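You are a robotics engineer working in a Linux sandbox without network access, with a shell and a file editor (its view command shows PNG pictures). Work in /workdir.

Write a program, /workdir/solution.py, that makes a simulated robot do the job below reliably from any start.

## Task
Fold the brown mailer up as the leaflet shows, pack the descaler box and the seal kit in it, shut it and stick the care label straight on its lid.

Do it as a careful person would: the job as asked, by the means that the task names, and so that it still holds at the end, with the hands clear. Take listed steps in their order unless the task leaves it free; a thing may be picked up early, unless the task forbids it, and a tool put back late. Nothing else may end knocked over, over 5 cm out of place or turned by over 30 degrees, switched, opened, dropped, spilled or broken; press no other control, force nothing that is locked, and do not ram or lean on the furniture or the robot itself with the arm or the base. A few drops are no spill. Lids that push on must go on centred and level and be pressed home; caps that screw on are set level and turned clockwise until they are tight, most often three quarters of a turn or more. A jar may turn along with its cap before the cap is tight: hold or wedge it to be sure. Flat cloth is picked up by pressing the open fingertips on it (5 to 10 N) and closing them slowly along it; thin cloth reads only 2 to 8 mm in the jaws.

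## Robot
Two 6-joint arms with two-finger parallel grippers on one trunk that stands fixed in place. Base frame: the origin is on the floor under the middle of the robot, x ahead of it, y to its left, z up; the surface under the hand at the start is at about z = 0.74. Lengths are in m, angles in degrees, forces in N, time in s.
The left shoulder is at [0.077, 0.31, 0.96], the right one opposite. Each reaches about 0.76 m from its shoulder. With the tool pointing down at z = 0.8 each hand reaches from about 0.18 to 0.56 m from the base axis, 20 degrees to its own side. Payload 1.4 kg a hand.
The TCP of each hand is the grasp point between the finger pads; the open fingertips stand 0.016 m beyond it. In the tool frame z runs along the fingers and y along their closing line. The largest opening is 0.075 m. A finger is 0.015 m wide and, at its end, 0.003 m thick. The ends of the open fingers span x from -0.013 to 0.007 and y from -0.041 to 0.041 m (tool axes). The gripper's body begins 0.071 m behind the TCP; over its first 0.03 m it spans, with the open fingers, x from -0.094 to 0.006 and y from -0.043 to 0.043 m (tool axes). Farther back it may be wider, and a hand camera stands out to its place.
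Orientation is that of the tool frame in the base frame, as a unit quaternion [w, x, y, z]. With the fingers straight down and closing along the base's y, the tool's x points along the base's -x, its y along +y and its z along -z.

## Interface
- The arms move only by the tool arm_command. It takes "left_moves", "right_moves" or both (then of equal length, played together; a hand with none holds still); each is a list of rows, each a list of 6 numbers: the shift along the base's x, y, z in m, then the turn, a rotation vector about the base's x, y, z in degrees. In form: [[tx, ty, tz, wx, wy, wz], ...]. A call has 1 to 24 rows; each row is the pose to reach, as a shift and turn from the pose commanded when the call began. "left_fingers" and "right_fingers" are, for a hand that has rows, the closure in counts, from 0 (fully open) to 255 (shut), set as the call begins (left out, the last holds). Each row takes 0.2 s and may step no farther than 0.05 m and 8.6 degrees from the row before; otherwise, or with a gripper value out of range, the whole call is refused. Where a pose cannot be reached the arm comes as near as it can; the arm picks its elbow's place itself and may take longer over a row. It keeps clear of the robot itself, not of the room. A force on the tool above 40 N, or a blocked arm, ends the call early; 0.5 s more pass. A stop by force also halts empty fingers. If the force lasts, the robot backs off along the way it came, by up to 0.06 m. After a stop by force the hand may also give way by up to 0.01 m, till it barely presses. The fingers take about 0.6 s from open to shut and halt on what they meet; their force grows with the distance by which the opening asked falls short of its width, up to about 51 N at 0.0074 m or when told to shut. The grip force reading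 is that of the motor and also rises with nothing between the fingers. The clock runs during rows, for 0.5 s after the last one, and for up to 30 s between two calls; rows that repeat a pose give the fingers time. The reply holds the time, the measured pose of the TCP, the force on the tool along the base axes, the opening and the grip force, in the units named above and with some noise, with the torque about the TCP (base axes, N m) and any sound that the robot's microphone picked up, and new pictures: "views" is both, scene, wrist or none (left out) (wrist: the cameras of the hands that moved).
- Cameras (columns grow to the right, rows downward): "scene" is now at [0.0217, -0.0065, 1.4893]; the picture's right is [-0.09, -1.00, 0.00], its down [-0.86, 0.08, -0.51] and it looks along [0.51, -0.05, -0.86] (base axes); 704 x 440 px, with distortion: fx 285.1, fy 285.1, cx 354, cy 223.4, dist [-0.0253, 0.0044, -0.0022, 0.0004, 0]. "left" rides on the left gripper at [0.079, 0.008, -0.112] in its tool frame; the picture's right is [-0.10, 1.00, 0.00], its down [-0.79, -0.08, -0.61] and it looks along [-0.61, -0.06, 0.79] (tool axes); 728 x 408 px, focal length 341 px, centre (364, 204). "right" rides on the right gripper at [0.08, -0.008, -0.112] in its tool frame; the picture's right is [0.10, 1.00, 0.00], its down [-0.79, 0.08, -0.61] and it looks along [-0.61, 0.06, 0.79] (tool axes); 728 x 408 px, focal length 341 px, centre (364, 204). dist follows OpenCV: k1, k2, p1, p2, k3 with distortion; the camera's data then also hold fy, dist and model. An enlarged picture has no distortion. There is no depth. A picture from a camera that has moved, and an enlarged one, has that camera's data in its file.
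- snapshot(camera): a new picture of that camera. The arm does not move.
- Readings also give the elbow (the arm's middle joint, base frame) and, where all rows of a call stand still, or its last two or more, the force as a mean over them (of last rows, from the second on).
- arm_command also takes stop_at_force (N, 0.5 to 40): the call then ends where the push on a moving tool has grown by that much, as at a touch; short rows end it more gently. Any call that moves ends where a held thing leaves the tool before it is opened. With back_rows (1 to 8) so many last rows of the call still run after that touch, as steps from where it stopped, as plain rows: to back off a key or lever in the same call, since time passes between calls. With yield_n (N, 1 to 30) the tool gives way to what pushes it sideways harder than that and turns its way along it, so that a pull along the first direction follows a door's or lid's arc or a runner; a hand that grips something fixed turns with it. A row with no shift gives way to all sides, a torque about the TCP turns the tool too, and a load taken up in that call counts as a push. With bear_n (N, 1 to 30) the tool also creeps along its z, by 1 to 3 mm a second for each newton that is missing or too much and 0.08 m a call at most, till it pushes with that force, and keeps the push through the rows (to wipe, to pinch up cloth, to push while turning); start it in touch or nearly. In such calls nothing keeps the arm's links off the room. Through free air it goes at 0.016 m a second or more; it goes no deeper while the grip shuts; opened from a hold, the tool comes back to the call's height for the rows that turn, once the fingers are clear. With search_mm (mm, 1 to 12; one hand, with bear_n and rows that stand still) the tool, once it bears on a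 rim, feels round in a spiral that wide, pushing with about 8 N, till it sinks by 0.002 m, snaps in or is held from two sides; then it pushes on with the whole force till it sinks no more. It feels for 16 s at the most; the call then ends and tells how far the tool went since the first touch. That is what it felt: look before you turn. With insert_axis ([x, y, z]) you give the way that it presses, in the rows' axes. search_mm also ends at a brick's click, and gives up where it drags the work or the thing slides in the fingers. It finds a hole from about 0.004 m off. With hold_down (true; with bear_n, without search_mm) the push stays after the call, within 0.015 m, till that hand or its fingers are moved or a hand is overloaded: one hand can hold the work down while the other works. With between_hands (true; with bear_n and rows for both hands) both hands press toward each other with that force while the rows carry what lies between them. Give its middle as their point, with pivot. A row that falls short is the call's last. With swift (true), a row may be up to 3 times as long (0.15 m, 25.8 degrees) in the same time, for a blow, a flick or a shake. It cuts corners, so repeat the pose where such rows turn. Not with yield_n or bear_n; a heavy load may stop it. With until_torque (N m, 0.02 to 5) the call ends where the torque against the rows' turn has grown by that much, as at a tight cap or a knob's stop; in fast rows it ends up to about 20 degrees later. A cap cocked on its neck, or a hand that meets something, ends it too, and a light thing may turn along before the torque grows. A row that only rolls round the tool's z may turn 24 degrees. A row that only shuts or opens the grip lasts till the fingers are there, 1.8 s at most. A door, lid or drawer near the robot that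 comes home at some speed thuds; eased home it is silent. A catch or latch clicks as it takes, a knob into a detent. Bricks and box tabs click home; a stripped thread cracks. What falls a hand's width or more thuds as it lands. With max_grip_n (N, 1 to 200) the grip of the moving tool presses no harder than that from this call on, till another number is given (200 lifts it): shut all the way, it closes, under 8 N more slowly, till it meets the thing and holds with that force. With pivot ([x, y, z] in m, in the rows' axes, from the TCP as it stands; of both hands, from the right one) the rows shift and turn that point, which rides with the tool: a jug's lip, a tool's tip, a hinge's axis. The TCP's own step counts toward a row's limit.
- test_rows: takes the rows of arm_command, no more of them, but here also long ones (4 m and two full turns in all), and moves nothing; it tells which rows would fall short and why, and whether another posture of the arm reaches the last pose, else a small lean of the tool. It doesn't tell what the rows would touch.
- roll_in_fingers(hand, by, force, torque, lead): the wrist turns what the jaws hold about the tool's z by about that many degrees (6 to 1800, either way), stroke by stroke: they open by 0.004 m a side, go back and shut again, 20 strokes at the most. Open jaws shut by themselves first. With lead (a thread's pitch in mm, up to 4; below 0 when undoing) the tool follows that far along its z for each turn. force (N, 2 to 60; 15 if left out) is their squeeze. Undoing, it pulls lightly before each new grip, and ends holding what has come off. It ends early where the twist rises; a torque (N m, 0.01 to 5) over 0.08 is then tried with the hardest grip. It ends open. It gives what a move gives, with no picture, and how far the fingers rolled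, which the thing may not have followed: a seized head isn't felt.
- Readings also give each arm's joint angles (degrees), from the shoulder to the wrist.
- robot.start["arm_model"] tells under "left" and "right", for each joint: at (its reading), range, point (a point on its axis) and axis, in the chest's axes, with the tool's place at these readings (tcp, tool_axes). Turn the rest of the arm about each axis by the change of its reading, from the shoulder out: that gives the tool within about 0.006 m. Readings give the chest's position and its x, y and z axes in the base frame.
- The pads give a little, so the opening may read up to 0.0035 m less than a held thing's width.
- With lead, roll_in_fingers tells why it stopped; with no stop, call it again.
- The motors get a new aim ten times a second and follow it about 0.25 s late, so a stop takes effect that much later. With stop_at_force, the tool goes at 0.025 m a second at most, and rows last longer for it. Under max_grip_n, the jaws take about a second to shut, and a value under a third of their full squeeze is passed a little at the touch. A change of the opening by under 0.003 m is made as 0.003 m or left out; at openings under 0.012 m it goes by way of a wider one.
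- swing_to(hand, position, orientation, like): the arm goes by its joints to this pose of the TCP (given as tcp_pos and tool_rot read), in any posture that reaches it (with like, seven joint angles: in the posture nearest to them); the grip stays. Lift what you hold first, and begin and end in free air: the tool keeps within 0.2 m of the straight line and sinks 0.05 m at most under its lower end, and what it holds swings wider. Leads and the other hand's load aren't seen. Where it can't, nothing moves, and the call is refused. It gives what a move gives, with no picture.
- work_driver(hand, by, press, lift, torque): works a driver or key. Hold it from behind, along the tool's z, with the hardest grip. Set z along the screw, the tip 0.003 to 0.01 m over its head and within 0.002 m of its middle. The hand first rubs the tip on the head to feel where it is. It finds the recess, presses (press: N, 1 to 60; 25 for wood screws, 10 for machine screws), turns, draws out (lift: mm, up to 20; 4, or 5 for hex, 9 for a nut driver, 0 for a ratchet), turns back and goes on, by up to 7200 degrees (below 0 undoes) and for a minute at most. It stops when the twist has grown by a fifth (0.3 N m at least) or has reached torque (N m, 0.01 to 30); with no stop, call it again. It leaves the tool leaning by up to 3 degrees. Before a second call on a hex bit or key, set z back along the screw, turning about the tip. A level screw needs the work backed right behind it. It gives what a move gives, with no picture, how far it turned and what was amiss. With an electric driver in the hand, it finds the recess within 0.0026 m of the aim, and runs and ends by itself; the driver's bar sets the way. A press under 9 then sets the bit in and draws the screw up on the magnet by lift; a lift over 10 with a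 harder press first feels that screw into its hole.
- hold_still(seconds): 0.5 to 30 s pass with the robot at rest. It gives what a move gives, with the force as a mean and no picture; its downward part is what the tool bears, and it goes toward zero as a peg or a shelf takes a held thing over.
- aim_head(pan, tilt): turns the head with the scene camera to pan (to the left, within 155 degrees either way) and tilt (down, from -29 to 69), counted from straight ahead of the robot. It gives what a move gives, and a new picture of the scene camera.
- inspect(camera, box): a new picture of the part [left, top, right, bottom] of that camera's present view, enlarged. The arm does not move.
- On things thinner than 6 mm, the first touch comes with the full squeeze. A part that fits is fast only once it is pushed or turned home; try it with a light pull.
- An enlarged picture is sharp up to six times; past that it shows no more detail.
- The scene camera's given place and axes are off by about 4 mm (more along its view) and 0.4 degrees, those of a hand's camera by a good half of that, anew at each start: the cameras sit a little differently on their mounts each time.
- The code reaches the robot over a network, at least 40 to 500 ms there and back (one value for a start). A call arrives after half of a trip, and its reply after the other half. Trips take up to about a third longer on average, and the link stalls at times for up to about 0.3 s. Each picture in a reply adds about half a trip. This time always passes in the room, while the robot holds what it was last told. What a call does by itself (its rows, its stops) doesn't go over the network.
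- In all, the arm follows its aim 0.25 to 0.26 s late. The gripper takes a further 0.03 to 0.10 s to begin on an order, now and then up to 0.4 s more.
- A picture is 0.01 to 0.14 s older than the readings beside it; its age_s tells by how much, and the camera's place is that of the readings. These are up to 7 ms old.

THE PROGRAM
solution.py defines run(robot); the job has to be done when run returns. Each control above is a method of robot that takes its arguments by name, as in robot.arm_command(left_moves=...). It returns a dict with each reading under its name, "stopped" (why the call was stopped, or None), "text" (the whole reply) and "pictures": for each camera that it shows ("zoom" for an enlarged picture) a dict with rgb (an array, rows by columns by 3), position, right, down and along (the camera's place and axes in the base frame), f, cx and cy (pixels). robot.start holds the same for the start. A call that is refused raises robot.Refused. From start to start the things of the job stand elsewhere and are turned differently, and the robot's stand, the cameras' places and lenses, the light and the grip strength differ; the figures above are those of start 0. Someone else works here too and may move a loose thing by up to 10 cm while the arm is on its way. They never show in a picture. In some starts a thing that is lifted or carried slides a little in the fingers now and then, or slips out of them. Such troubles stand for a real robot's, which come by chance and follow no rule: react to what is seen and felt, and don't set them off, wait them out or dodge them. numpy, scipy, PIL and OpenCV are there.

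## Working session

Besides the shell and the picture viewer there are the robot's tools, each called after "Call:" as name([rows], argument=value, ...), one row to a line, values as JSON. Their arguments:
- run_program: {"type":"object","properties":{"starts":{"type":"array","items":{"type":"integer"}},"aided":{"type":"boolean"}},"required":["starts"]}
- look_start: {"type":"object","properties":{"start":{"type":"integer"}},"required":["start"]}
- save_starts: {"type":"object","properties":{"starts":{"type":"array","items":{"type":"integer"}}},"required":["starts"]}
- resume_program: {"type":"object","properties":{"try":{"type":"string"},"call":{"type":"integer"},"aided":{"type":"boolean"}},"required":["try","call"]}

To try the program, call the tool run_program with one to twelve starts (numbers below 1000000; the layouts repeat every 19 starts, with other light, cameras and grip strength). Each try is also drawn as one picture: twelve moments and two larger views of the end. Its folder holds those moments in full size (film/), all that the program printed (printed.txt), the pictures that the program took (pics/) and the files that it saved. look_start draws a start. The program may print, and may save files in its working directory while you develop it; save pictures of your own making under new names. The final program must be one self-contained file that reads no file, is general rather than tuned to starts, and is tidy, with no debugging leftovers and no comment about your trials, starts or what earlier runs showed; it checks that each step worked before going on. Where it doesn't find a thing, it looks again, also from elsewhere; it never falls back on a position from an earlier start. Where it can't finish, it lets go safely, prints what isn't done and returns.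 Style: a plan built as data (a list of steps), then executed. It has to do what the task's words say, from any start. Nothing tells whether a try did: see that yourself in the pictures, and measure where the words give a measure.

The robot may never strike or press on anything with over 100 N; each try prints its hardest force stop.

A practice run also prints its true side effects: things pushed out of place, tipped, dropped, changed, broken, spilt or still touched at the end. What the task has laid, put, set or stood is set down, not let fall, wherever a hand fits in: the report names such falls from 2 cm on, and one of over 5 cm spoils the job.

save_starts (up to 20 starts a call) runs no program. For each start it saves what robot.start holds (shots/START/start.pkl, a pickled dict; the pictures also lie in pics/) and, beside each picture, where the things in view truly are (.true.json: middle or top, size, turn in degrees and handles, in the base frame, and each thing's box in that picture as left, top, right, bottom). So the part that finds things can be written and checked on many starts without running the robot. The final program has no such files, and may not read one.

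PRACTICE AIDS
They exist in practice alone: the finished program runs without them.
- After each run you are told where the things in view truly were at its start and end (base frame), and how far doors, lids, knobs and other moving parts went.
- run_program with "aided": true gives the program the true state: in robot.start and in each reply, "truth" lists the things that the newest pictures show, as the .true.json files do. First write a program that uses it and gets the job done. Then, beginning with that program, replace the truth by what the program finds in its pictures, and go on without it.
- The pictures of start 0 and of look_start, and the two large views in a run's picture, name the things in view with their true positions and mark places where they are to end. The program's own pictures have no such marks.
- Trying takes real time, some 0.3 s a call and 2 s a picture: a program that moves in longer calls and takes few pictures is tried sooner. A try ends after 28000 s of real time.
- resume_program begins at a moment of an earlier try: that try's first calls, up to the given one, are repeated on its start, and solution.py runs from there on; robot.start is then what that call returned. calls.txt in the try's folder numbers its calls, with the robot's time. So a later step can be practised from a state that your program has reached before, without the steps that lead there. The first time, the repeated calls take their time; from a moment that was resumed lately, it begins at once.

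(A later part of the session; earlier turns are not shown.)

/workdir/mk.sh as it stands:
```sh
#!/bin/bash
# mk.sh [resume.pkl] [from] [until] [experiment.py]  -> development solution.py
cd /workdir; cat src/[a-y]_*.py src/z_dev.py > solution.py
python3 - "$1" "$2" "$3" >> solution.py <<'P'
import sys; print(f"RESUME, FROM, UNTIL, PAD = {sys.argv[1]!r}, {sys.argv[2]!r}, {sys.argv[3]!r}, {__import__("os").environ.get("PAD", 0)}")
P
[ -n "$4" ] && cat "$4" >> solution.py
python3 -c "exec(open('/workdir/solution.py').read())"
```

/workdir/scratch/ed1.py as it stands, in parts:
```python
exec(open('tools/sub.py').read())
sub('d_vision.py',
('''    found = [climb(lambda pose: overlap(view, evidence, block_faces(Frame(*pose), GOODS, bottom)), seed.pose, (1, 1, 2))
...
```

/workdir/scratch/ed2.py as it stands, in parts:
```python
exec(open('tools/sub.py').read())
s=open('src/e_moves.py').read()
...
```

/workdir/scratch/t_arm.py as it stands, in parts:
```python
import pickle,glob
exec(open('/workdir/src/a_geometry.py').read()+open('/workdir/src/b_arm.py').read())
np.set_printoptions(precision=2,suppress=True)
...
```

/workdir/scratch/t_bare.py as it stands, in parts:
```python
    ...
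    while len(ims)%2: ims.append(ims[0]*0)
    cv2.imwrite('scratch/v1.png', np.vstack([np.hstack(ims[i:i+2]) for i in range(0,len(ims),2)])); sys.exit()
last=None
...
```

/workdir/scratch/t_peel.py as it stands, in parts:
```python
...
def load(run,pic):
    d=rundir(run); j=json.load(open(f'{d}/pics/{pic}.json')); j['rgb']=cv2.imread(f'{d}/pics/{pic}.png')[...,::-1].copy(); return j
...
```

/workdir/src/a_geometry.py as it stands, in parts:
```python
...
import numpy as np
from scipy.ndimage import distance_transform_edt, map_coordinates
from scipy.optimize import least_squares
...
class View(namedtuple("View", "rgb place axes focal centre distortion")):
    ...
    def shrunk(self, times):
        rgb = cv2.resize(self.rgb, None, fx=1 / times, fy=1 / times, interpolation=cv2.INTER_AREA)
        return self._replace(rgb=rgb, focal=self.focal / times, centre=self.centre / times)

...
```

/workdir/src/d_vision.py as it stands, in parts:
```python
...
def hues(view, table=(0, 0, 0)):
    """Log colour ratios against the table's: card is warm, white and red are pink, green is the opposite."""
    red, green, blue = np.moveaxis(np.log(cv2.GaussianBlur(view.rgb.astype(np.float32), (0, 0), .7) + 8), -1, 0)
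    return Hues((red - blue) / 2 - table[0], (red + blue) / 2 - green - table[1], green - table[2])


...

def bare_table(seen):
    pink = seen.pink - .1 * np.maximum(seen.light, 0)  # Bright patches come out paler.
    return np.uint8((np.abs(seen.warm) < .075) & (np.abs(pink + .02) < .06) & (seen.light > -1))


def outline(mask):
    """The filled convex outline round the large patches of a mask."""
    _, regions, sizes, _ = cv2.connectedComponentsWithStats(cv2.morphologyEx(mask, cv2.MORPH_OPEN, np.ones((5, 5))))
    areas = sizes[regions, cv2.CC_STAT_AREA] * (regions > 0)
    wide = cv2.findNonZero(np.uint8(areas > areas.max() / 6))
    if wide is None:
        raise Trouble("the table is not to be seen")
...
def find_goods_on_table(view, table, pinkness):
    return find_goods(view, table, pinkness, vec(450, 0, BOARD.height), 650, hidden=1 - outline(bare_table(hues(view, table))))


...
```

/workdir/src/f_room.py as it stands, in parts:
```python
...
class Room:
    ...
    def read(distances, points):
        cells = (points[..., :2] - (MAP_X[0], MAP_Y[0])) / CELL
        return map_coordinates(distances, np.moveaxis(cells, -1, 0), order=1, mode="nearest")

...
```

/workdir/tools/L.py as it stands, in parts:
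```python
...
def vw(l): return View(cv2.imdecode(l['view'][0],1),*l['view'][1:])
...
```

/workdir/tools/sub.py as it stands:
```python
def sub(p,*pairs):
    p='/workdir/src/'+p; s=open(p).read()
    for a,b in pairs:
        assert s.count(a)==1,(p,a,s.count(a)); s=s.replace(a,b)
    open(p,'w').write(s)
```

```bash
cd /workdir; sed -n 10,215p src/g_job.py
```

```text
         (130, 25, 10, 220), (80, -15, 0, 210), (30, -10, 15, 220), (0, 40, -20, 190), (90, 35, -15, 200),
         (-40, 15, -20, 200), (45, 20, -30, 200))


Holder = namedtuple("Holder", "side hold frame")
Grasp = namedtuple("Grasp", "frame bottom lean")


class Job:
    def __init__(self, robot):
        self.rig = Rig(robot)
        self.head = self.scene = self.table = self.room = self.board = self.frame = self.holder = self.stages = self.placed = None
        self.scene_error, self.angles, self.locked = np.zeros(6), {}, set()

    def attempt(self, step):
        """Does a step, and after trouble begins it afresh."""
        for failures in range(TRIES):
            try:
                if failures:
                    self.begin_afresh()
                return step.action(self, *step.arguments)
            except Trouble as trouble:
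                if failures == TRIES - 1:
                    raise
                print(f"Trying again to {step.task}, as {trouble}.")

    def begin_afresh(self):
        self.back_off()
        if self.angles:
            self.look()
            self.slide(self.stages)
            self.take_places()
        else:
            self.survey()

    def back_off(self):
        """The working hands let go and draw back along their fingers, then a holding hand rises, and both are parked."""
        for side in HAND:
            tcp, tool, _ = self.rig.state(side, AHEAD)
            here, back = (Way(*for_hand(Way(tcp + tool @ (FINGERTIP - distance * Z), tool), side)[:2]) for distance in (0, 60))
            if here.at[2] < 190 and not (self.holder and self.holder.side == side):
                with suppress(Trouble):
                    self.rig.play([move(side, [here], min(self.rig.opening(side) + 22, OPEN), wait=2, grip=200)], AHEAD)
                    self.rig.play([move(side, [back], step=10)], AHEAD)
        self.holder = None
        self.park()

    # Looking

    def zoom(self, points):
        pixels, size = self.scene.project(points), self.scene.rgb.shape[1::-1]
        box = np.clip([pixels.min(0) - 6, pixels.max(0) + 6], 0, size).astype(int).ravel().tolist()
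        return View.of(self.rig.call("inspect", camera="scene", box=box)["pictures"]["zoom"]).moved(self.scene_error)

    def close_up(self, frame, *angle_sets):
        corners = np.vstack([face for angles in angle_sets for face in mailer_faces(frame, angles)])
        return self.zoom(np.vstack([corners + shift for shift in grid([-15, 15], [-15, 15], [0])]))

    def park(self, *sides):
        for side in sides or HAND:
            tcp, tool, _ = self.rig.state(side, AHEAD)
            if tcp[2] < 125:
                with suppress(OutOfReach):
                    self.rig.play([move(side, [(tcp + tool @ FINGERTIP)[2], 110])], AHEAD)
            self.rig.travel(side, PARKED, AHEAD)

    def in_the_way(self):
        """Balls that stand for what may hide the card: the arms, and the label once the lid is shut."""
        balls = [ball for side in HAND for ball in self.rig.arms[side].balls(self.rig.read_joints(side))]
        return balls + [(self.frame.out(LABEL_ON_LID + u * X), 34) for u in (-24, 0, 24) if self.angles.get("lid", 0) > 80]

    def look(self, aims=()):
        """Measures where the mailer lies and how the creases stand that were meant to move; seeks it if it has been moved."""
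        expected = {**self.angles, **{name: aims[name].usual for name in aims}}
        for _ in range(4):
            before, view = self.frame, self.close_up(self.frame, self.angles, expected)
            setting = self.table, self.room.on_table, self.in_the_way(), before
            self.frame, angles, fill = find_mailer(view, *setting, expected, list(aims), self.locked)
            if fill < .2:
                self.frame = find_moved_mailer(self.zoom(TABLE_AREA), *setting, self.angles)
            elif self.frame.gap_to(before) < 15:
                self.angles = angles
                return
        raise Trouble("the mailer is not to be seen")

    def aim_head(self, pan, tilt):
        if self.head != (pan, tilt):
            self.head = pan, tilt
            self.scene = View.of(self.rig.call("aim_head", pan=pan, tilt=tilt)["pictures"]["scene"])
            self.table = table_hue(self.scene)

    def survey(self):
        """Finds the blank and everything that stands about it."""
        self.park()
        for head in HEAD_AIMS:
            self.aim_head(*head)
            wide = self.zoom(TABLE_AREA)
            blank = find_blank(wide, self.table)
            if blank.share > .45:
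                break
        else:
            raise Trouble("the blank is not to be seen")
        self.frame = blank.frame
        self.map_room(wide)
        self.look()

    def map_room(self, view):
        found = [find_goods_on_table(view, self.table, pinkness) for pinkness in PINKNESS.values()]
        goods, label = [each.frame for each in found if each.share > .42], find_label(view, self.table)
        self.room = Room(view, self.table, mailer_faces(self.frame, self.angles), goods, label.frame if label.share > .6 else None)

    def seek(self, what, find, least_share):
        """Looks over the table for a thing, and again with the head turned where it is not found."""
        home = self.head
        for head in (home, *HEAD_AIMS):
            self.aim_head(*head)
            found = find(self.zoom(TABLE_AREA))
            if found.share > least_share:
                self.aim_head(*home)
                return found.frame
            self.park()
        raise Trouble(f"the {what} is not to be seen")

    def seek_goods(self, name):
        return self.seek(name, lambda view: find_goods_on_table(view, self.table, PINKNESS[name]), .42)

    def hand_view(self, side):
        return self.rig.arms[side].true_view(self.rig.hand_view(side), self.rig.read_joints(side))

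    def true_up_scene_camera(self):
        """The blank's known shape tells how the scene camera is tilted."""
        view = self.close_up(self.frame, {})
        fit = fit_rim(lit_warmth(view), .06, lambda values: (view.moved(values[3:]), mailer_faces(Frame(*values[:3]), {})),
                      np.r_[self.frame.pose, np.zeros(6)], vec(50, 50, 10, 3, 3, 4, .3, .3, .3), (4, 3))
        self.scene_error = fit.values[3:]
        self.survey()

    def calibrate(self, count):
        """Each hand looks at the blank from several sides and touches it, which shows where the hand truly is."""
        for side in HAND:
            arm = self.rig.arms[side]
            for _ in range(3):
                before, learnt = self.frame, (arm.errors, arm.sightings, arm.touches)
                seen = self.sight_blank(side, count)
                if seen >= count / 2:
                    self.touch_blank(side)
                self.park(side)
                self.look()
                if self.frame.gap_to(before) < 2 and seen >= count / 2:
                    break
                arm.errors, arm.sightings, arm.touches = learnt
                self.survey()
            else:
                raise Trouble(f"the {HAND[side]} hand camera does not show the blank")

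    def sight_blank(self, side, count):
        arm, seen = self.rig.arms[side], 0
        middle = AHEAD.into(self.frame.out(BLANK_MIDDLE)) * (side, 1, 1)
        for *posture, height in VIEWS:
            tool = aim(*posture)
            sight_line = tool @ (-.35, 0, .94)
            tip = middle + sight_line * height / sight_line[2] - tool @ (80, 0, -128)
            ways = [Way(tip + shift, tool) for shift in ((0, 0, 0), (30, -25, 0), (60, -50, 0), (0, 30, 0))]
            ways = [way for way in ways if self.room.hand_margins(arm, poses_of([move(side, [way])], side), AHEAD).min() > 8]
            if ways and seen < count:
                self.rig.travel(side, ways[0], AHEAD)
                seen += arm.sight(self.rig.hand_view(side), self.rig.read_joints(side), mailer_faces(self.frame, {}))
        return seen

    def touch_blank(self, side):
        pin = self.room.best_pin(self.rig.arms, side, self.frame, 7)
        self.rig.go_and_play(pin[:2], AHEAD)
        self.rig.arms[side].touch(self.rig.read_joints(side))
        self.rig.play(pin[2:], AHEAD)

    # Making room

    def shove_board(self, stages):
        """The board with the goods is pushed a little aside where it lies on the blank or crowds the work."""
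        def shoved():
            board = board_under([self.seek_goods(name) for name in PINKNESS])
            self.board = self.board or board
            return not board or np.linalg.norm(board.origin - self.board.origin) > SHOVE / 2

        arms = self.rig.arms
        if shoved() or not (edge := self.room.edge_to_shove(arms, self.board, self.frame, stages)):
            return
        for height in (2, 0):
            pin = self.room.best_pin(arms, RIGHT, self.frame, 15)
            self.rig.go_and_play(pin[:2], AHEAD)
            self.rig.go_and_play(self.room.best_shove(arms, edge, height)[1], edge)
            self.rig.play(pin[2:], AHEAD)
            self.survey()
            if shoved():
                return
        raise Trouble("the board does not give way")

    def slide(self, stages):
        """Slides the mailer to where the hands have room for the next of these stages."""
        self.stages = stages
        for _ in range(3):
            goal, least = self.room.work_place(self.rig.arms, stages, self.frame)

            def good_enough():
                return self.room.work_strain(self.rig.arms, stages, self.frame) < max(1.15 * least + .25, .8) or self.frame.gap_to(goal) < 5
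```

```bash
cd /workdir; cp -r src scratch/src_bak_131; python3 - <<'P'
exec(open('tools/sub.py').read())
sub('a_geometry.py',("from scipy.ndimage import distance_transform_edt, map_coordinates","from scipy.ndimage import distance_transform_edt, map_coordinates"))
sub('d_vision.py',('''def bare_table(seen):
    pink = seen.pink - .1 * np.maximum(seen.light, 0)  # Bright patches come out paler.
    return np.uint8((np.abs(seen.warm) < .075) & (np.abs(pink + .02) < .06) & (seen.light > -1))
''','''def bare_table(seen):
    """The pixels of the table's colour, except for small even patches that are whiter on the whole, as paper is."""
    pink = seen.pink - .1 * np.maximum(seen.light, 0)  # Bright patches come out paler.
    alike = np.uint8((np.abs(seen.warm) < .075) & (np.abs(pink + .02) < .06) & (seen.light > -1))
    even = alike & (cv2.morphologyEx(np.exp(seen.light), cv2.MORPH_GRADIENT, np.ones((3, 3))) < .09)
    _, patches, sizes, _ = cv2.connectedComponentsWithStats(even, connectivity=4)
    areas = sizes[:, cv2.CC_STAT_AREA]
    white = np.bincount(patches.ravel(), (seen.pink + seen.light / 4).ravel(), len(areas)) > .03 * areas
    paper = white & (areas < areas[1:].max(initial=0) / 3)
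    return alike & cv2.dilate(even * ~paper[patches], np.ones((7, 7)))
'''))
P
cat > scratch/t_bare2.py <<'P'
exec(open('/workdir/tools/L.py').read())
from scipy import ndimage
def old(seen):
    pink = seen.pink - .1 * np.maximum(seen.light, 0)
    return np.uint8((np.abs(seen.warm) < .075) & (np.abs(pink + .02) < .06) & (seen.light > -1))
def new(seen):
    alike=old(seen)
    smooth=alike&(cv2.morphologyEx(np.exp(seen.light),cv2.MORPH_GRADIENT,np.ones((3,3)))<.09)
    count,regions,sizes,_=cv2.connectedComponentsWithStats(smooth,connectivity=4)
    areas=sizes[:,4]
    greenish=(ndimage.mean(seen.pink+seen.light/4,regions,range(count))<.03)|(areas>areas[1:].max()/3)
    return alike&cv2.dilate(smooth*greenish[regions],np.ones((7,7)))
R=sorted(pickle.load(open('scratch/rooms.pkl','rb')),key=lambda o:(o[0]%19,o[0]))
import time
cur=bare_table
bad=0
for s,r in R:
    v=vw(r); h=hues(v,r['table']); a,b=cur(h),new(h)
    assert (a!=b).sum()==0,(s,(a!=b).sum())
    # effect on finders
    out=[]
    for fn in (old,cur):
        bare_table=fn
        o=outline(fn(h)); hs=hues(v.shrunk(2),r['table']); o2=outline(fn(hs))
        g=[find_goods_on_table(v,r['table'],p) for p in (-1,1)]
        out.append((o,o2,g))
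    d=[(out[0][k]!=out[1][k]).mean() for k in (0,1)]
    gd=[(abs(x.share-y.share)>.02) for x,y in zip(out[0][2],out[1][2])]
    if max(d)>.02 or any(gd): print(s,s%19,np.round(d,3),gd)
print(len(R),'done')
P
cat tools/L.py | head -30; ./mk.sh; time python3 scratch/t_bare2.py
```

```text
import pickle,sys,glob,os
src=''.join(open(f).read() for f in sorted(glob.glob('/workdir/src/[a-y]_*.py'))); exec(src)
np.set_printoptions(precision=1,suppress=True,linewidth=200)
sys.path.insert(0,'/workdir/tools'); from montage import montage
def rundir(r):
    n,_,s=str(r).partition("."); return sorted(glob.glob(f"/workdir/runs/{int(n):03d}_start"+(s or "*")))[0]
def dev(r): return pickle.load(open(rundir(r)+'/dev.pkl','rb'))
def vw(l): return View(cv2.imdecode(l['view'][0],1),*l['view'][1:])
def draw(v,faces,col=(0,0,255),im=None):
    im=v.rgb[...,::-1].copy() if im is None else im
    for f in faces: cv2.polylines(im,[np.int32((v.project(f)-.5)*8)],True,col,1,cv2.LINE_AA,3)
    return im
def tang(t): return {n:t['brown mailer '+n]['now'] for n in PANELS if 'now' in t.get('brown mailer '+n,{})}
_z=open('/workdir/src/z_dev.py').read(); exec(_z[_z.index('def plain'):_z.index('def tr(')])
def endjob(r): return unplain(pickle.load(open(glob.glob(rundir(r)+'/end_*.pkl')[0],'rb'))[2])
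def joints(arm,side,moves,F):
    p=poses_of(moves,side); return arm.joints_for(F.out(p.tcp),F.axes@p.tool)
def picv(r,n):
    import json; from PIL import Image
    f=glob.glob(rundir(r)+f'/pics/{n:03d}_*.png')[0]; d=json.load(open(f[:-3]+'json')); d['rgb']=np.array(Image.open(f).convert('RGB')); return View.of(d)
209 0 [0. 0.] [False, False]
609 1 [0. 0.] [False, False]
439 2 [0. 0.] [False, False]
195 5 [0. 0.] [False, False]
313 9 [0. 0.] [False, False]
427 9 [0. 0.] [False, False]
224 15 [0. 0.] [False, False]
16 16 [0. 0.] [False, False]
417 18 [0.1 0. ] [False, False]
92 done
real	0m49.455s
user	0m48.566s
sys	0m2.455s
```

```bash
cd /workdir; cat > scratch/t_bare3.py <<'P'
exec(open('/workdir/tools/L.py').read())
def old(seen):
    pink = seen.pink - .1 * np.maximum(seen.light, 0)
    return np.uint8((np.abs(seen.warm) < .075) & (np.abs(pink + .02) < .06) & (seen.light > -1))
R=dict(pickle.load(open('scratch/rooms.pkl','rb')))
ims=[]
for s in (417,16,224,427,195,609):
    r=R[s]; v=vw(r); h=hues(v,r['table']); im=v.rgb[...,::-1].copy()
    b=bare_table(h); im[b==0]=(im[b==0]*.6+(0,0,70)).astype(np.uint8)
    for fn,col in ((old,(255,0,0)),(bare_table,(0,255,255))):
        c,_=cv2.findContours(outline(fn(h)),cv2.RETR_EXTERNAL,cv2.CHAIN_APPROX_SIMPLE); cv2.drawContours(im,c,-1,col,2)
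    cv2.putText(im,str(s),(5,430),0,.6,(255,255,255)); ims.append(cv2.resize(im[:440,:704],(528,330)))
cv2.imwrite('scratch/v1.png', np.vstack([np.hstack(ims[i:i+3]) for i in range(0,len(ims),3)]))
P
python3 scratch/t_bare3.py
```

```text
(no output)
```

View /workdir/scratch/v1.png

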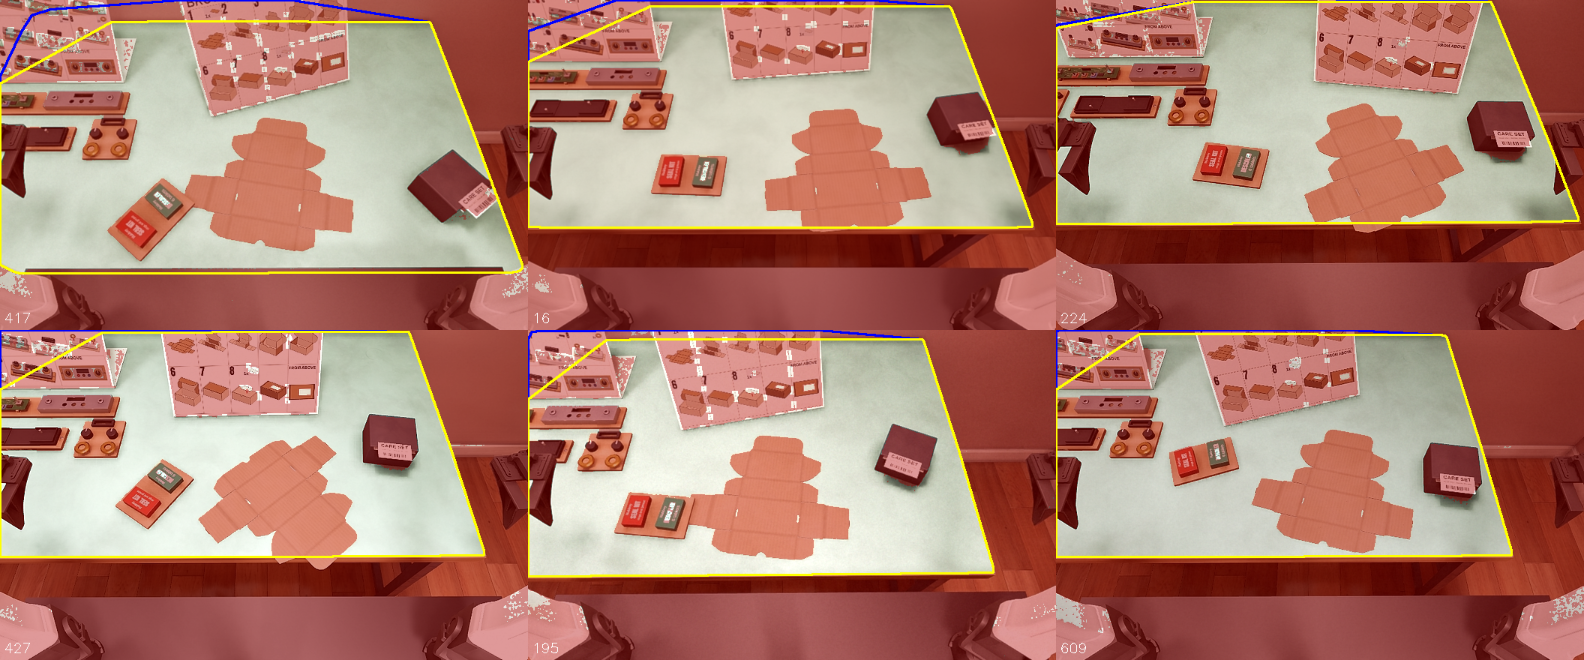

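```bash
cd /workdir; cat src/b_arm.py src/c_motion.py
```

```text
# ---------------------------------------------------------------- the arms

SHOULDER_OFFSET, UPPER_ARM, FOREARM, WRIST = 20, 264, vec(245, 0, 60), 74
ELBOW_STRAIGHT = -np.degrees(np.arctan2(FOREARM[0], FOREARM[2]))
TOOL_AT_ZERO = np.column_stack([-Z, Y, X])
WRIST_TO_TCP = vec(43.9, 0, 166.4)
FINGERTIP = vec(.5, 0, 16)
BLADE = vec(*[(x, way * half, -back) for x, back, half in ((6.5, 0, 1.7), (-5.5, 0, 1.7), (7, 8, 3.1), (-12.8, 8, 3.1))
              for way in (1, -1)])
PRESSED_CARD = 1
LINK_MASSES = vec(1.47, .98, .47, .4, .6)
JOINT_STIFFNESS = vec(80, 80, 80, 20, 10, 10) * 1000
JOINT_FRICTION = vec(.14, .4, .24, .33, .22, .18)
# An arm's errors: joint offsets, the shoulder's shift and turn, the camera's, and four joints' sag.
USUAL_ERRORS = np.r_[np.zeros(18), .05, .08, .35, .3]
ERROR_SPREAD = vec(.7, .7, .7, 2, 2, 2.5, 8, 8, 5, .6, .6, .6, 2, 2, 2, .22, .22, .22, .06, .08, .35, .3)
# Balls that roughly fill a hand: their middles in the tool's frame, and their radii.
HAND_BALLS = vec((-4, 0, 2, 15), (-20, 0, -30, 30), *((x, y, -82, 36) for x in (-18, -70) for y in (-22, 22)),
                 (-44, 0, -125, 42), (-44, 0, -166, 45), (20, 0, -135, 14), (48, 0, -128, 14), (80, 0, -118, 22))
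Sighting = namedtuple("Sighting", "joints mount_place mount_axes place axes weight")


class Arm:
    """Kinematics of one arm, as its motors read it and as its hand camera shows it to be."""

    def __init__(self, side, start):
        model = start["arm_model"][HAND[side]]
        chest = np.array(start["chest position"]) * 1000 - TABLE_TOP
        self.base = chest + np.array(model["point"][0]) * (1000, 1000, 0)
        ranges = np.delete(np.array(model["range"]), 2, 0) - vec(0, 0, 90, 0, 90, 0)[:, None]
        self.low, self.high = np.sort(ranges * vec(side, 1, 1, 1, side, side)[:, None]).T
        self.low[2] = max(self.low[2], ELBOW_STRAIGHT + 5)
        self.errors = USUAL_ERRORS
        self.sightings = self.touches = ()

    def chain(self, joints):
        """Points on the six joint axes with the TCP after them, the axes, and the tool's orientation."""
        yaw, shoulder, elbow, pitch, swing, roll = np.moveaxis(joints, -1, 0)
        plane = turn(Z, yaw)
        wrist = plane @ turn(Y, shoulder + elbow + pitch)
        tool = wrist @ turn(Z, -swing) @ turn(X, roll) @ TOOL_AT_ZERO
        links = [np.broadcast_to(self.base, tool.shape[:-1]), plane @ X * SHOULDER_OFFSET,
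                 plane @ turn(Y, shoulder) @ Z * UPPER_ARM, plane @ turn(Y, shoulder + elbow) @ FOREARM,
                 wrist @ X * WRIST, np.zeros(tool.shape[:-1]), tool @ WRIST_TO_TCP]
        axes = [plane @ Z, plane @ Y, plane @ Y, plane @ Y, -wrist @ Z, tool @ Z]
        return np.cumsum(links, 0), np.array(axes), tool

    def forward(self, joints):
        points, _, tool = self.chain(joints)
        return points[-1], tool

    def inverse(self, tcp, tool):
        """Joint angles for poses of the TCP; nan where they are out of reach."""
        wrist = tcp - tool @ WRIST_TO_TCP - self.base
        yaw = heading(wrist)
        rest = turn(Z, -yaw) @ tool @ TOOL_AT_ZERO.T
        swing = np.arcsin(np.clip(-rest[..., 1, 0], -1, 1))
        slope = np.arctan2(-rest[..., 2, 0], rest[..., 0, 0])
        roll = np.arctan2(-rest[..., 1, 2], rest[..., 1, 1])
        out = np.hypot(wrist[..., 0], wrist[..., 1]) - SHOULDER_OFFSET - WRIST * np.cos(slope)
        up = wrist[..., 2] + WRIST * np.sin(slope)
        forearm = np.linalg.norm(FOREARM)
        cosine = (out ** 2 + up ** 2 - UPPER_ARM ** 2 - forearm ** 2) / (2 * UPPER_ARM * forearm)
        bend = np.arccos(np.where(np.abs(cosine) < 1, cosine, np.nan))
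        shoulder = np.arctan2(out, up) - np.arctan2(forearm * np.sin(bend), UPPER_ARM + forearm * cosine)
        elbow = bend + np.radians(ELBOW_STRAIGHT)
        return np.stack([yaw, *np.degrees([shoulder, elbow, wrap(slope - shoulder - elbow, 2 * np.pi), swing, roll])], -1)

    def margin(self, joints):
        """Roughly how far the hand can go on before a joint is at its limit or the arm is stretched out."""
        to_limit = 3 * np.minimum(joints - self.low, self.high - joints).min(-1)
        to_stretch = (UPPER_ARM + np.linalg.norm(FOREARM)) / 8 * np.radians(joints[..., 2] - ELBOW_STRAIGHT) ** 2
        return np.nan_to_num(np.minimum(to_limit, to_stretch), nan=-270)

    def give(self, joints, force, point):
        """How far the soft joints give when they push with this force at this point of the tool."""
        points, axes, tool = self.chain(joints)
        lever = points[-1] + apply(tool, point) - points[:6]
        return np.degrees(np.moveaxis((np.cross(lever, force) * axes).sum(-1), 0, -1) / JOINT_STIFFNESS)

    def slack(self, joints, errors):
        """How far each joint truly stands from its reading."""
        points, axes, tool = self.chain(joints)
        middles = [*(points[1:4] + points[2:5]) / 2, points[5], points[5] + tool @ Z * 85]
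        slack = errors[:6] + 0 * joints
        for joint in (1, 2, 3, 4):
            moment = sum(np.cross(middle - points[joint], -.00981 * mass * Z)
                         for middle, mass in zip(middles[joint - 1:], LINK_MASSES[joint - 1:]))
            slack[..., joint] += errors[17 + joint] * (moment * axes[joint]).sum(-1)
        return slack

    def true_pose(self, joints, errors=None):
        errors = self.errors if errors is None else errors
        tcp, tool = self.forward(joints + self.slack(joints, errors))
        askew = from_rotvec(errors[9:12])
        return self.base + errors[6:9] + (tcp - self.base) @ askew.T, askew @ tool

    def joints_for(self, tcp, tool):
        """The joint readings at which the TCP truly is at these poses."""
        askew = from_rotvec(self.errors[9:12])
        joints = self.inverse(self.base + (tcp - self.base - self.errors[6:9]) @ askew, askew.T @ tool)
        return joints - self.slack(joints - self.errors[:6], self.errors)

    def balls(self, joints):
        """Middles and radii of balls that roughly fill the forearm and the hand."""
        tcp, tool = self.true_pose(joints)
        points, axes, _ = self.chain(joints)
        links = [*np.linspace(*points[2:4], 7), points[4], points[4] - 50 * axes[4]]
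        return [(at, 50) for at in links] + [(tcp + tool @ ball[:3], ball[3]) for ball in HAND_BALLS]

    def camera_pose(self, joints, mount_place, mount_axes, errors):
        tcp, tool = self.true_pose(joints, errors)
        return tcp + apply(tool, mount_place + errors[12:15]), tool @ from_rotvec(errors[15:18]) @ mount_axes

    def mount(self, view, joints):
        tcp, tool = self.forward(joints)
        return (view.place - tcp) @ tool, tool.T @ view.axes

    def true_view(self, view, joints):
        place, axes = self.camera_pose(joints, *self.mount(view, joints), self.errors)
        return view._replace(place=place, axes=axes)

    def sight(self, view, joints, faces):
        """Measures the camera's true pose by its picture of the flat blank, and learns from it."""
        believed = self.true_view(view, joints)
        fit = fit_rim(lit_warmth(view), .06, lambda change: (believed.moved(change), faces), np.zeros(6),
                      vec(20, 20, 20, 4, 4, 4), (40, 25, 12, 6, 4, 3) if len(self.sightings) < 3 else (15, 8, 4, 3))
        if fit.matches < 130:
            return False
        measured = believed.moved(fit.values)
        # The arm also stands a little off in ways that no model catches, about its TCP.
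        about_tcp = np.eye(6)
        about_tcp[:3, 3:] = -np.cross(np.eye(3), np.radians(self.true_pose(joints)[0] - measured.place)).T
        doubt = np.linalg.inv(fit.information) + about_tcp * vec(.5, .5, .4, .12, .12, .12) ** 2 @ about_tcp.T
        self.sightings += (Sighting(joints, *self.mount(view, joints), measured.place, measured.axes,
                                    np.linalg.inv(np.linalg.cholesky(doubt))),)
        self.learn()
        return True

    def touch(self, joints):
        """Learns from the closed fingers resting on the flat blank."""
        self.touches += (joints,)
        self.learn()

    def learn(self):
        """Fits the arm's errors to the camera poses that were measured and to the touches."""
        seen = Sighting(*map(np.array, zip(*self.sightings)))

        def misfit(errors):
            place, axes = self.camera_pose(seen.joints, seen.mount_place, seen.mount_axes, errors)
            off = np.hstack([place - seen.place, to_rotvec(axes @ seen.axes.transpose(0, 2, 1))])
            heights = vec(*((tcp + (FINGERTIP + BLADE) @ tool.T)[:, 2].min() for tcp, tool in
                            (self.true_pose(joints, errors) for joints in self.touches)))
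            return np.r_[(errors - USUAL_ERRORS) / ERROR_SPREAD, apply(seen.weight, off).ravel(), (heights - PRESSED_CARD) / .4]

        self.errors = least_squares(misfit, self.errors, loss="soft_l1", f_scale=2, max_nfev=15).x


# ---------------------------------------------------------------- motion

# A waypoint puts a point of the fingertips (touch, from their middle) at a place and pushes with a force.
# Waypoints are written for the right hand, and mirrored for the left. A plain number is a straight rise.
Way = namedtuple("Way", "at tool force touch", defaults=((0, 0, 0), (0, 0)))
Move = namedtuple("Move", "ways jaws step wait grip", defaults=(None, 25, 0, None))
Rows = namedtuple("Rows", "tcp tool force point")
POINTING_DOWN = np.diag([-1., 1, -1])
OPEN, FULL_PUSH = 75, 8


def aim(yaw=0, tilt=0, lean=0):
    """The tool pointing down, its camera yawed from the front to its own side, its top tilted outward
    and leant toward the lid."""
    return turn(Y, tilt) @ turn(X, -lean) @ turn(Z, 90 + yaw) @ POINTING_DOWN


def move(side, ways, jaws=None, **options):
    return Move({side: ways}, jaws, **options)


def for_hand(way, side):
    """A waypoint's place, tool, force and point of the tool, for one of the hands."""
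    mirror = vec(side, 1, 1)
    return (mirror * way.at, mirror[:, None] * way.tool * (1, side, 1), mirror * way.force,
            FINGERTIP + (way.touch[0], side * way.touch[1], 0))


def interpolate(state, ways, side, step, swivel=6):
    """Rows that lead from a state (TCP, tool, force) through the waypoints."""
    tcp, tool, force = state
    rows = []
    for way in ways:
        if isinstance(way, Way):
            at, to_tool, to_force, point = for_hand(way, side)
        else:
            point = FINGERTIP
            at, to_tool, to_force = (tcp + tool @ point) * (1, 1, 0) + way * Z, tool, np.zeros(3)
        start, swing = tcp + tool @ point, to_rotvec(to_tool @ tool.T)
        spans = (np.linalg.norm(at - start) / step, np.linalg.norm(swing) / swivel, np.linalg.norm(to_force - force) / 2.5)
        count = max(1, int(np.ceil(max(spans) - 1e-6)))
        share = np.arange(1, count + 1)[:, None] / count
        tools = from_rotvec(share * swing) @ tool
        rows.append((start + share * (at - start) - tools @ point, tools, force + share * (to_force - force),
                     np.tile(point, (count, 1))))
        tcp, tool, force = (values[-1] for values in rows[-1][:3])
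    return Rows(*map(np.concatenate, zip(*rows)))


def in_steps(start, poses):
    """The poses, with others put between wherever a step is longer than the robot takes."""
    steps = []
    for tcp, tool in poses:
        shift, swing = tcp - start[0], to_rotvec(tool @ start[1].T)
        count = int(max(np.linalg.norm(shift) / 49, np.linalg.norm(swing) / 8.5)) + 1
        steps += [(start[0] + shift * k / count, from_rotvec(swing * k / count) @ start[1]) for k in range(1, count + 1)]
        start = tcp, tool
    return steps


class Rig:
    """Drives both arms to true poses, allowing for their errors, friction and softness."""

    def __init__(self, robot):
        self.robot, self.reply = robot, robot.start
        self.arms = {side: Arm(side, robot.start) for side in HAND}
        self.commanded = {side: self.reading(side) for side in HAND}
        self.joints = {side: self.read_joints(side) for side in HAND}
        self.drift = {side: np.zeros(6) for side in HAND}
        self.force = {side: np.zeros(3) for side in HAND}
        self.misses = {side: [np.zeros(6)] * 3 for side in HAND}
        self.clicks, self.rows_per_call = 0, 24

    def call(self, name, **arguments):
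        try:
            reply = getattr(self.robot, name)(**arguments)
        except self.robot.Refused as refusal:
            raise Trouble(f"{name} was refused: {refusal}")
        if "left_tcp_pos" in reply:
            self.reply = reply
        self.clicks += len(re.findall(r"heard:.*click", reply.get("text", "")))
        return reply

    def reading(self, side):
        w, x, y, z = self.reply[f"{HAND[side]}_tool_rot"]
        return np.array(self.reply[f"{HAND[side]}_tcp_pos"]) * 1000 - TABLE_TOP, Rotation.from_quat([x, y, z, w]).as_matrix()

    def read_joints(self, side):
        return self.arms[side].inverse(*self.reading(side))

    def opening(self, side):
        return self.reply[f"{HAND[side]}_grip_width"] * 1000

    def state(self, side, frame):
        """Where the hand was last sent, in a frame."""
        tcp, tool = self.arms[side].true_pose(self.joints[side])
        return frame.into(tcp), frame.axes.T @ tool, self.force[side] @ frame.axes

    def hand_view(self, side):
        picture = self.call("snapshot", camera=HAND[side])["pictures"][HAND[side]]
        return View.of(picture)

    def height_over_aim(self, side):
        """How far the hand has stayed above where it was last sent."""
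        arm = self.arms[side]
        return (arm.true_pose(self.read_joints(side))[0] - arm.true_pose(self.joints[side])[0])[2]

    def joints_at(self, side, rows, frame):
        joints = self.arms[side].joints_for(frame.out(rows.tcp), frame.axes @ rows.tool)
        if self.arms[side].margin(joints).min() < 0:
            raise OutOfReach(f"the {HAND[side]} hand cannot reach that far")
        return joints

    def play(self, moves, frame):
        states = {side: self.state(side, frame) for side in HAND}

        def track(side, each):
            rows = interpolate(states[side], each.ways[side], side, each.step)
            states[side] = rows.tcp[-1], rows.tool[-1], rows.force[-1]
            return self.joints_at(side, rows, frame), rows.force @ frame.axes.T, rows.point

        for each, tracks in [(each, {side: track(side, each) for side in each.ways}) for each in moves]:
            options = {} if each.grip is None else {"max_grip_n": each.grip}
            if each.jaws is not None:
                options.update({f"{HAND[side]}_fingers": round(255 * (1 - each.jaws / OPEN)) for side in tracks})
            self.send({side: self.commands(side, *track) for side, track in tracks.items()}, each.wait, options)
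            for side in tracks:
                self.note_miss(side)

    def go_and_play(self, moves, frame):
        for side, ways in moves[0].ways.items():
            self.travel(side, ways[0], frame)
        self.play(moves, frame)

    def commands(self, side, joints, forces, points):
        """Poses to command so that the soft joints come to these angles and push with these forces."""
        arm, leads = self.arms[side], []
        for row in joints:
            self.drift[side] = np.clip(self.drift[side] + (row - self.joints[side]) / .15, -1, 1)
            self.joints[side] = row
            leads.append(self.drift[side] * JOINT_FRICTION)
        aims = joints + leads - self.usual_miss(side)
        pushes = arm.give(joints, forces, points)

        def poses(share):
            return list(zip(*arm.forward(np.clip(aims + share * pushes, arm.low + .3, arm.high - .3))))

        # A hard push aims far beyond the hand, and has to be eased where it would aim into the robot's trunk.
        hardest, share = np.linalg.norm(forces, axis=1).argmax(), 1
        push = np.linalg.norm(forces[hardest])
        while push > FULL_PUSH and share * push > 2 and self.falls_short(side, poses(1.05 * share)[hardest]):
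            share -= 2 / push
        self.force[side] = share * forces[-1]
        return poses(share)

    def rows(self, side, poses):
        tcp0, tool0 = self.commanded[side]
        return {f"{HAND[side]}_moves": [[*map(float, (tcp - tcp0) / 1000), *map(float, to_rotvec(tool @ tool0.T))] for tcp, tool in poses]}

    def falls_short(self, side, pose):
        return "would fall short" in self.call("test_rows", **self.rows(side, [pose]))["text"]

    def usual_miss(self, side):
        return np.mean(self.misses[side][-40:], 0)

    def note_miss(self, side):
        """Learns by how much the joints come to rest beside their aim in free air."""
        tcp, tool, force = self.state(side, AHEAD)
        miss = self.read_joints(side) - self.joints[side]
        if (tcp + tool @ FINGERTIP)[2] > 70 and not force.any() and np.abs(miss).max() < 2.5:
            self.misses[side].append(self.usual_miss(side) + np.clip(miss, -.7, .7))

    def send(self, tracks, wait=0, options=None, patience=3):
        tracks = {side: in_steps(self.commanded[side], poses) for side, poses in tracks.items()}
        count = max(map(len, tracks.values())) + wait
        tracks = {side: poses + poses[-1:] * (count - len(poses)) for side, poses in tracks.items()}
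        done = 0
        while done < count:
            arguments, before = dict(options or {}), dict(self.commanded)
            chunks = {side: poses[done:done + self.rows_per_call] for side, poses in tracks.items()}
            for side, poses in chunks.items():
                arguments.update(self.rows(side, poses))
            try:
                reply = self.call("arm_command", **arguments)
            except Trouble as trouble:
                if "broke" in str(trouble):
                    self.rows_per_call = 8
                self.call("hold_still", seconds=.5)
                self.start_from_readings()
                raise
            self.commanded.update({side: poses[-1] for side, poses in chunks.items()})
            stopped = reply["stopped"] or ""
            at_rest = [side for side in HAND if all(np.linalg.norm(tcp - before[side][0]) < 15 for tcp, _ in tracks.get(side, []))]
            if patience and ("held thing" in stopped or any(f"{HAND[side]} hand" in stopped for side in at_rest)):
                # Card that leaves the jaws or jolts a hand at rest stops both where they stand, so both are sent on afresh.
                done += int(re.search(r"row (\d+)", stopped)[1])
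                self.command_readings()
                self.send({side: [tracks[side][done - 1] if side in tracks else before[side]] for side in HAND}, 2, options, patience - 1)
            elif stopped or re.search(r"short|out of reach|would meet", reply["text"]):
                self.start_from_readings()
                raise Trouble(stopped or "a hand fell short of its path")
            else:
                done += self.rows_per_call

    def command_readings(self):
        """A call that ends early leaves it open where the robot aims, so each hand is sent to where it stands."""
        for side, hand in HAND.items():
            self.commanded[side] = self.reading(side)
            with suppress(Trouble):
                self.call("swing_to", hand=hand, position=self.reply[f"{hand}_tcp_pos"], orientation=self.reply[f"{hand}_tool_rot"],
                          like=self.reply[f"{hand}_joint angles"])

    def start_from_readings(self):
        self.command_readings()
        for side in HAND:
            self.joints[side], self.drift[side], self.force[side] = self.read_joints(side), np.zeros(6), np.zeros(3)

    def travel(self, side, way, frame):
        """Goes by the joints to a far pose, no lower than the lower end."""
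        arm = self.arms[side]
        rows = interpolate(self.state(side, frame), [way], side, 1000, 360)
        start, end = self.joints[side], self.joints_at(side, rows, frame)[-1]
        joints = np.linspace(start, end, int(np.abs(end - start).max() / 4) + 3)
        tcp, tool = arm.forward(joints)
        for lift in (1, .75, .5, .25, 0):
            raised = arm.inverse(tcp + lift * np.outer(np.maximum(tcp[[0, -1], 2].min() - tcp[:, 2], 0), Z), tool)
            if arm.margin(raised).min() >= 0:
                joints = raised
                break
        self.send({side: self.commands(side, joints[1:], np.zeros((len(joints) - 1, 3)), FINGERTIP)})
        self.note_miss(side)
```

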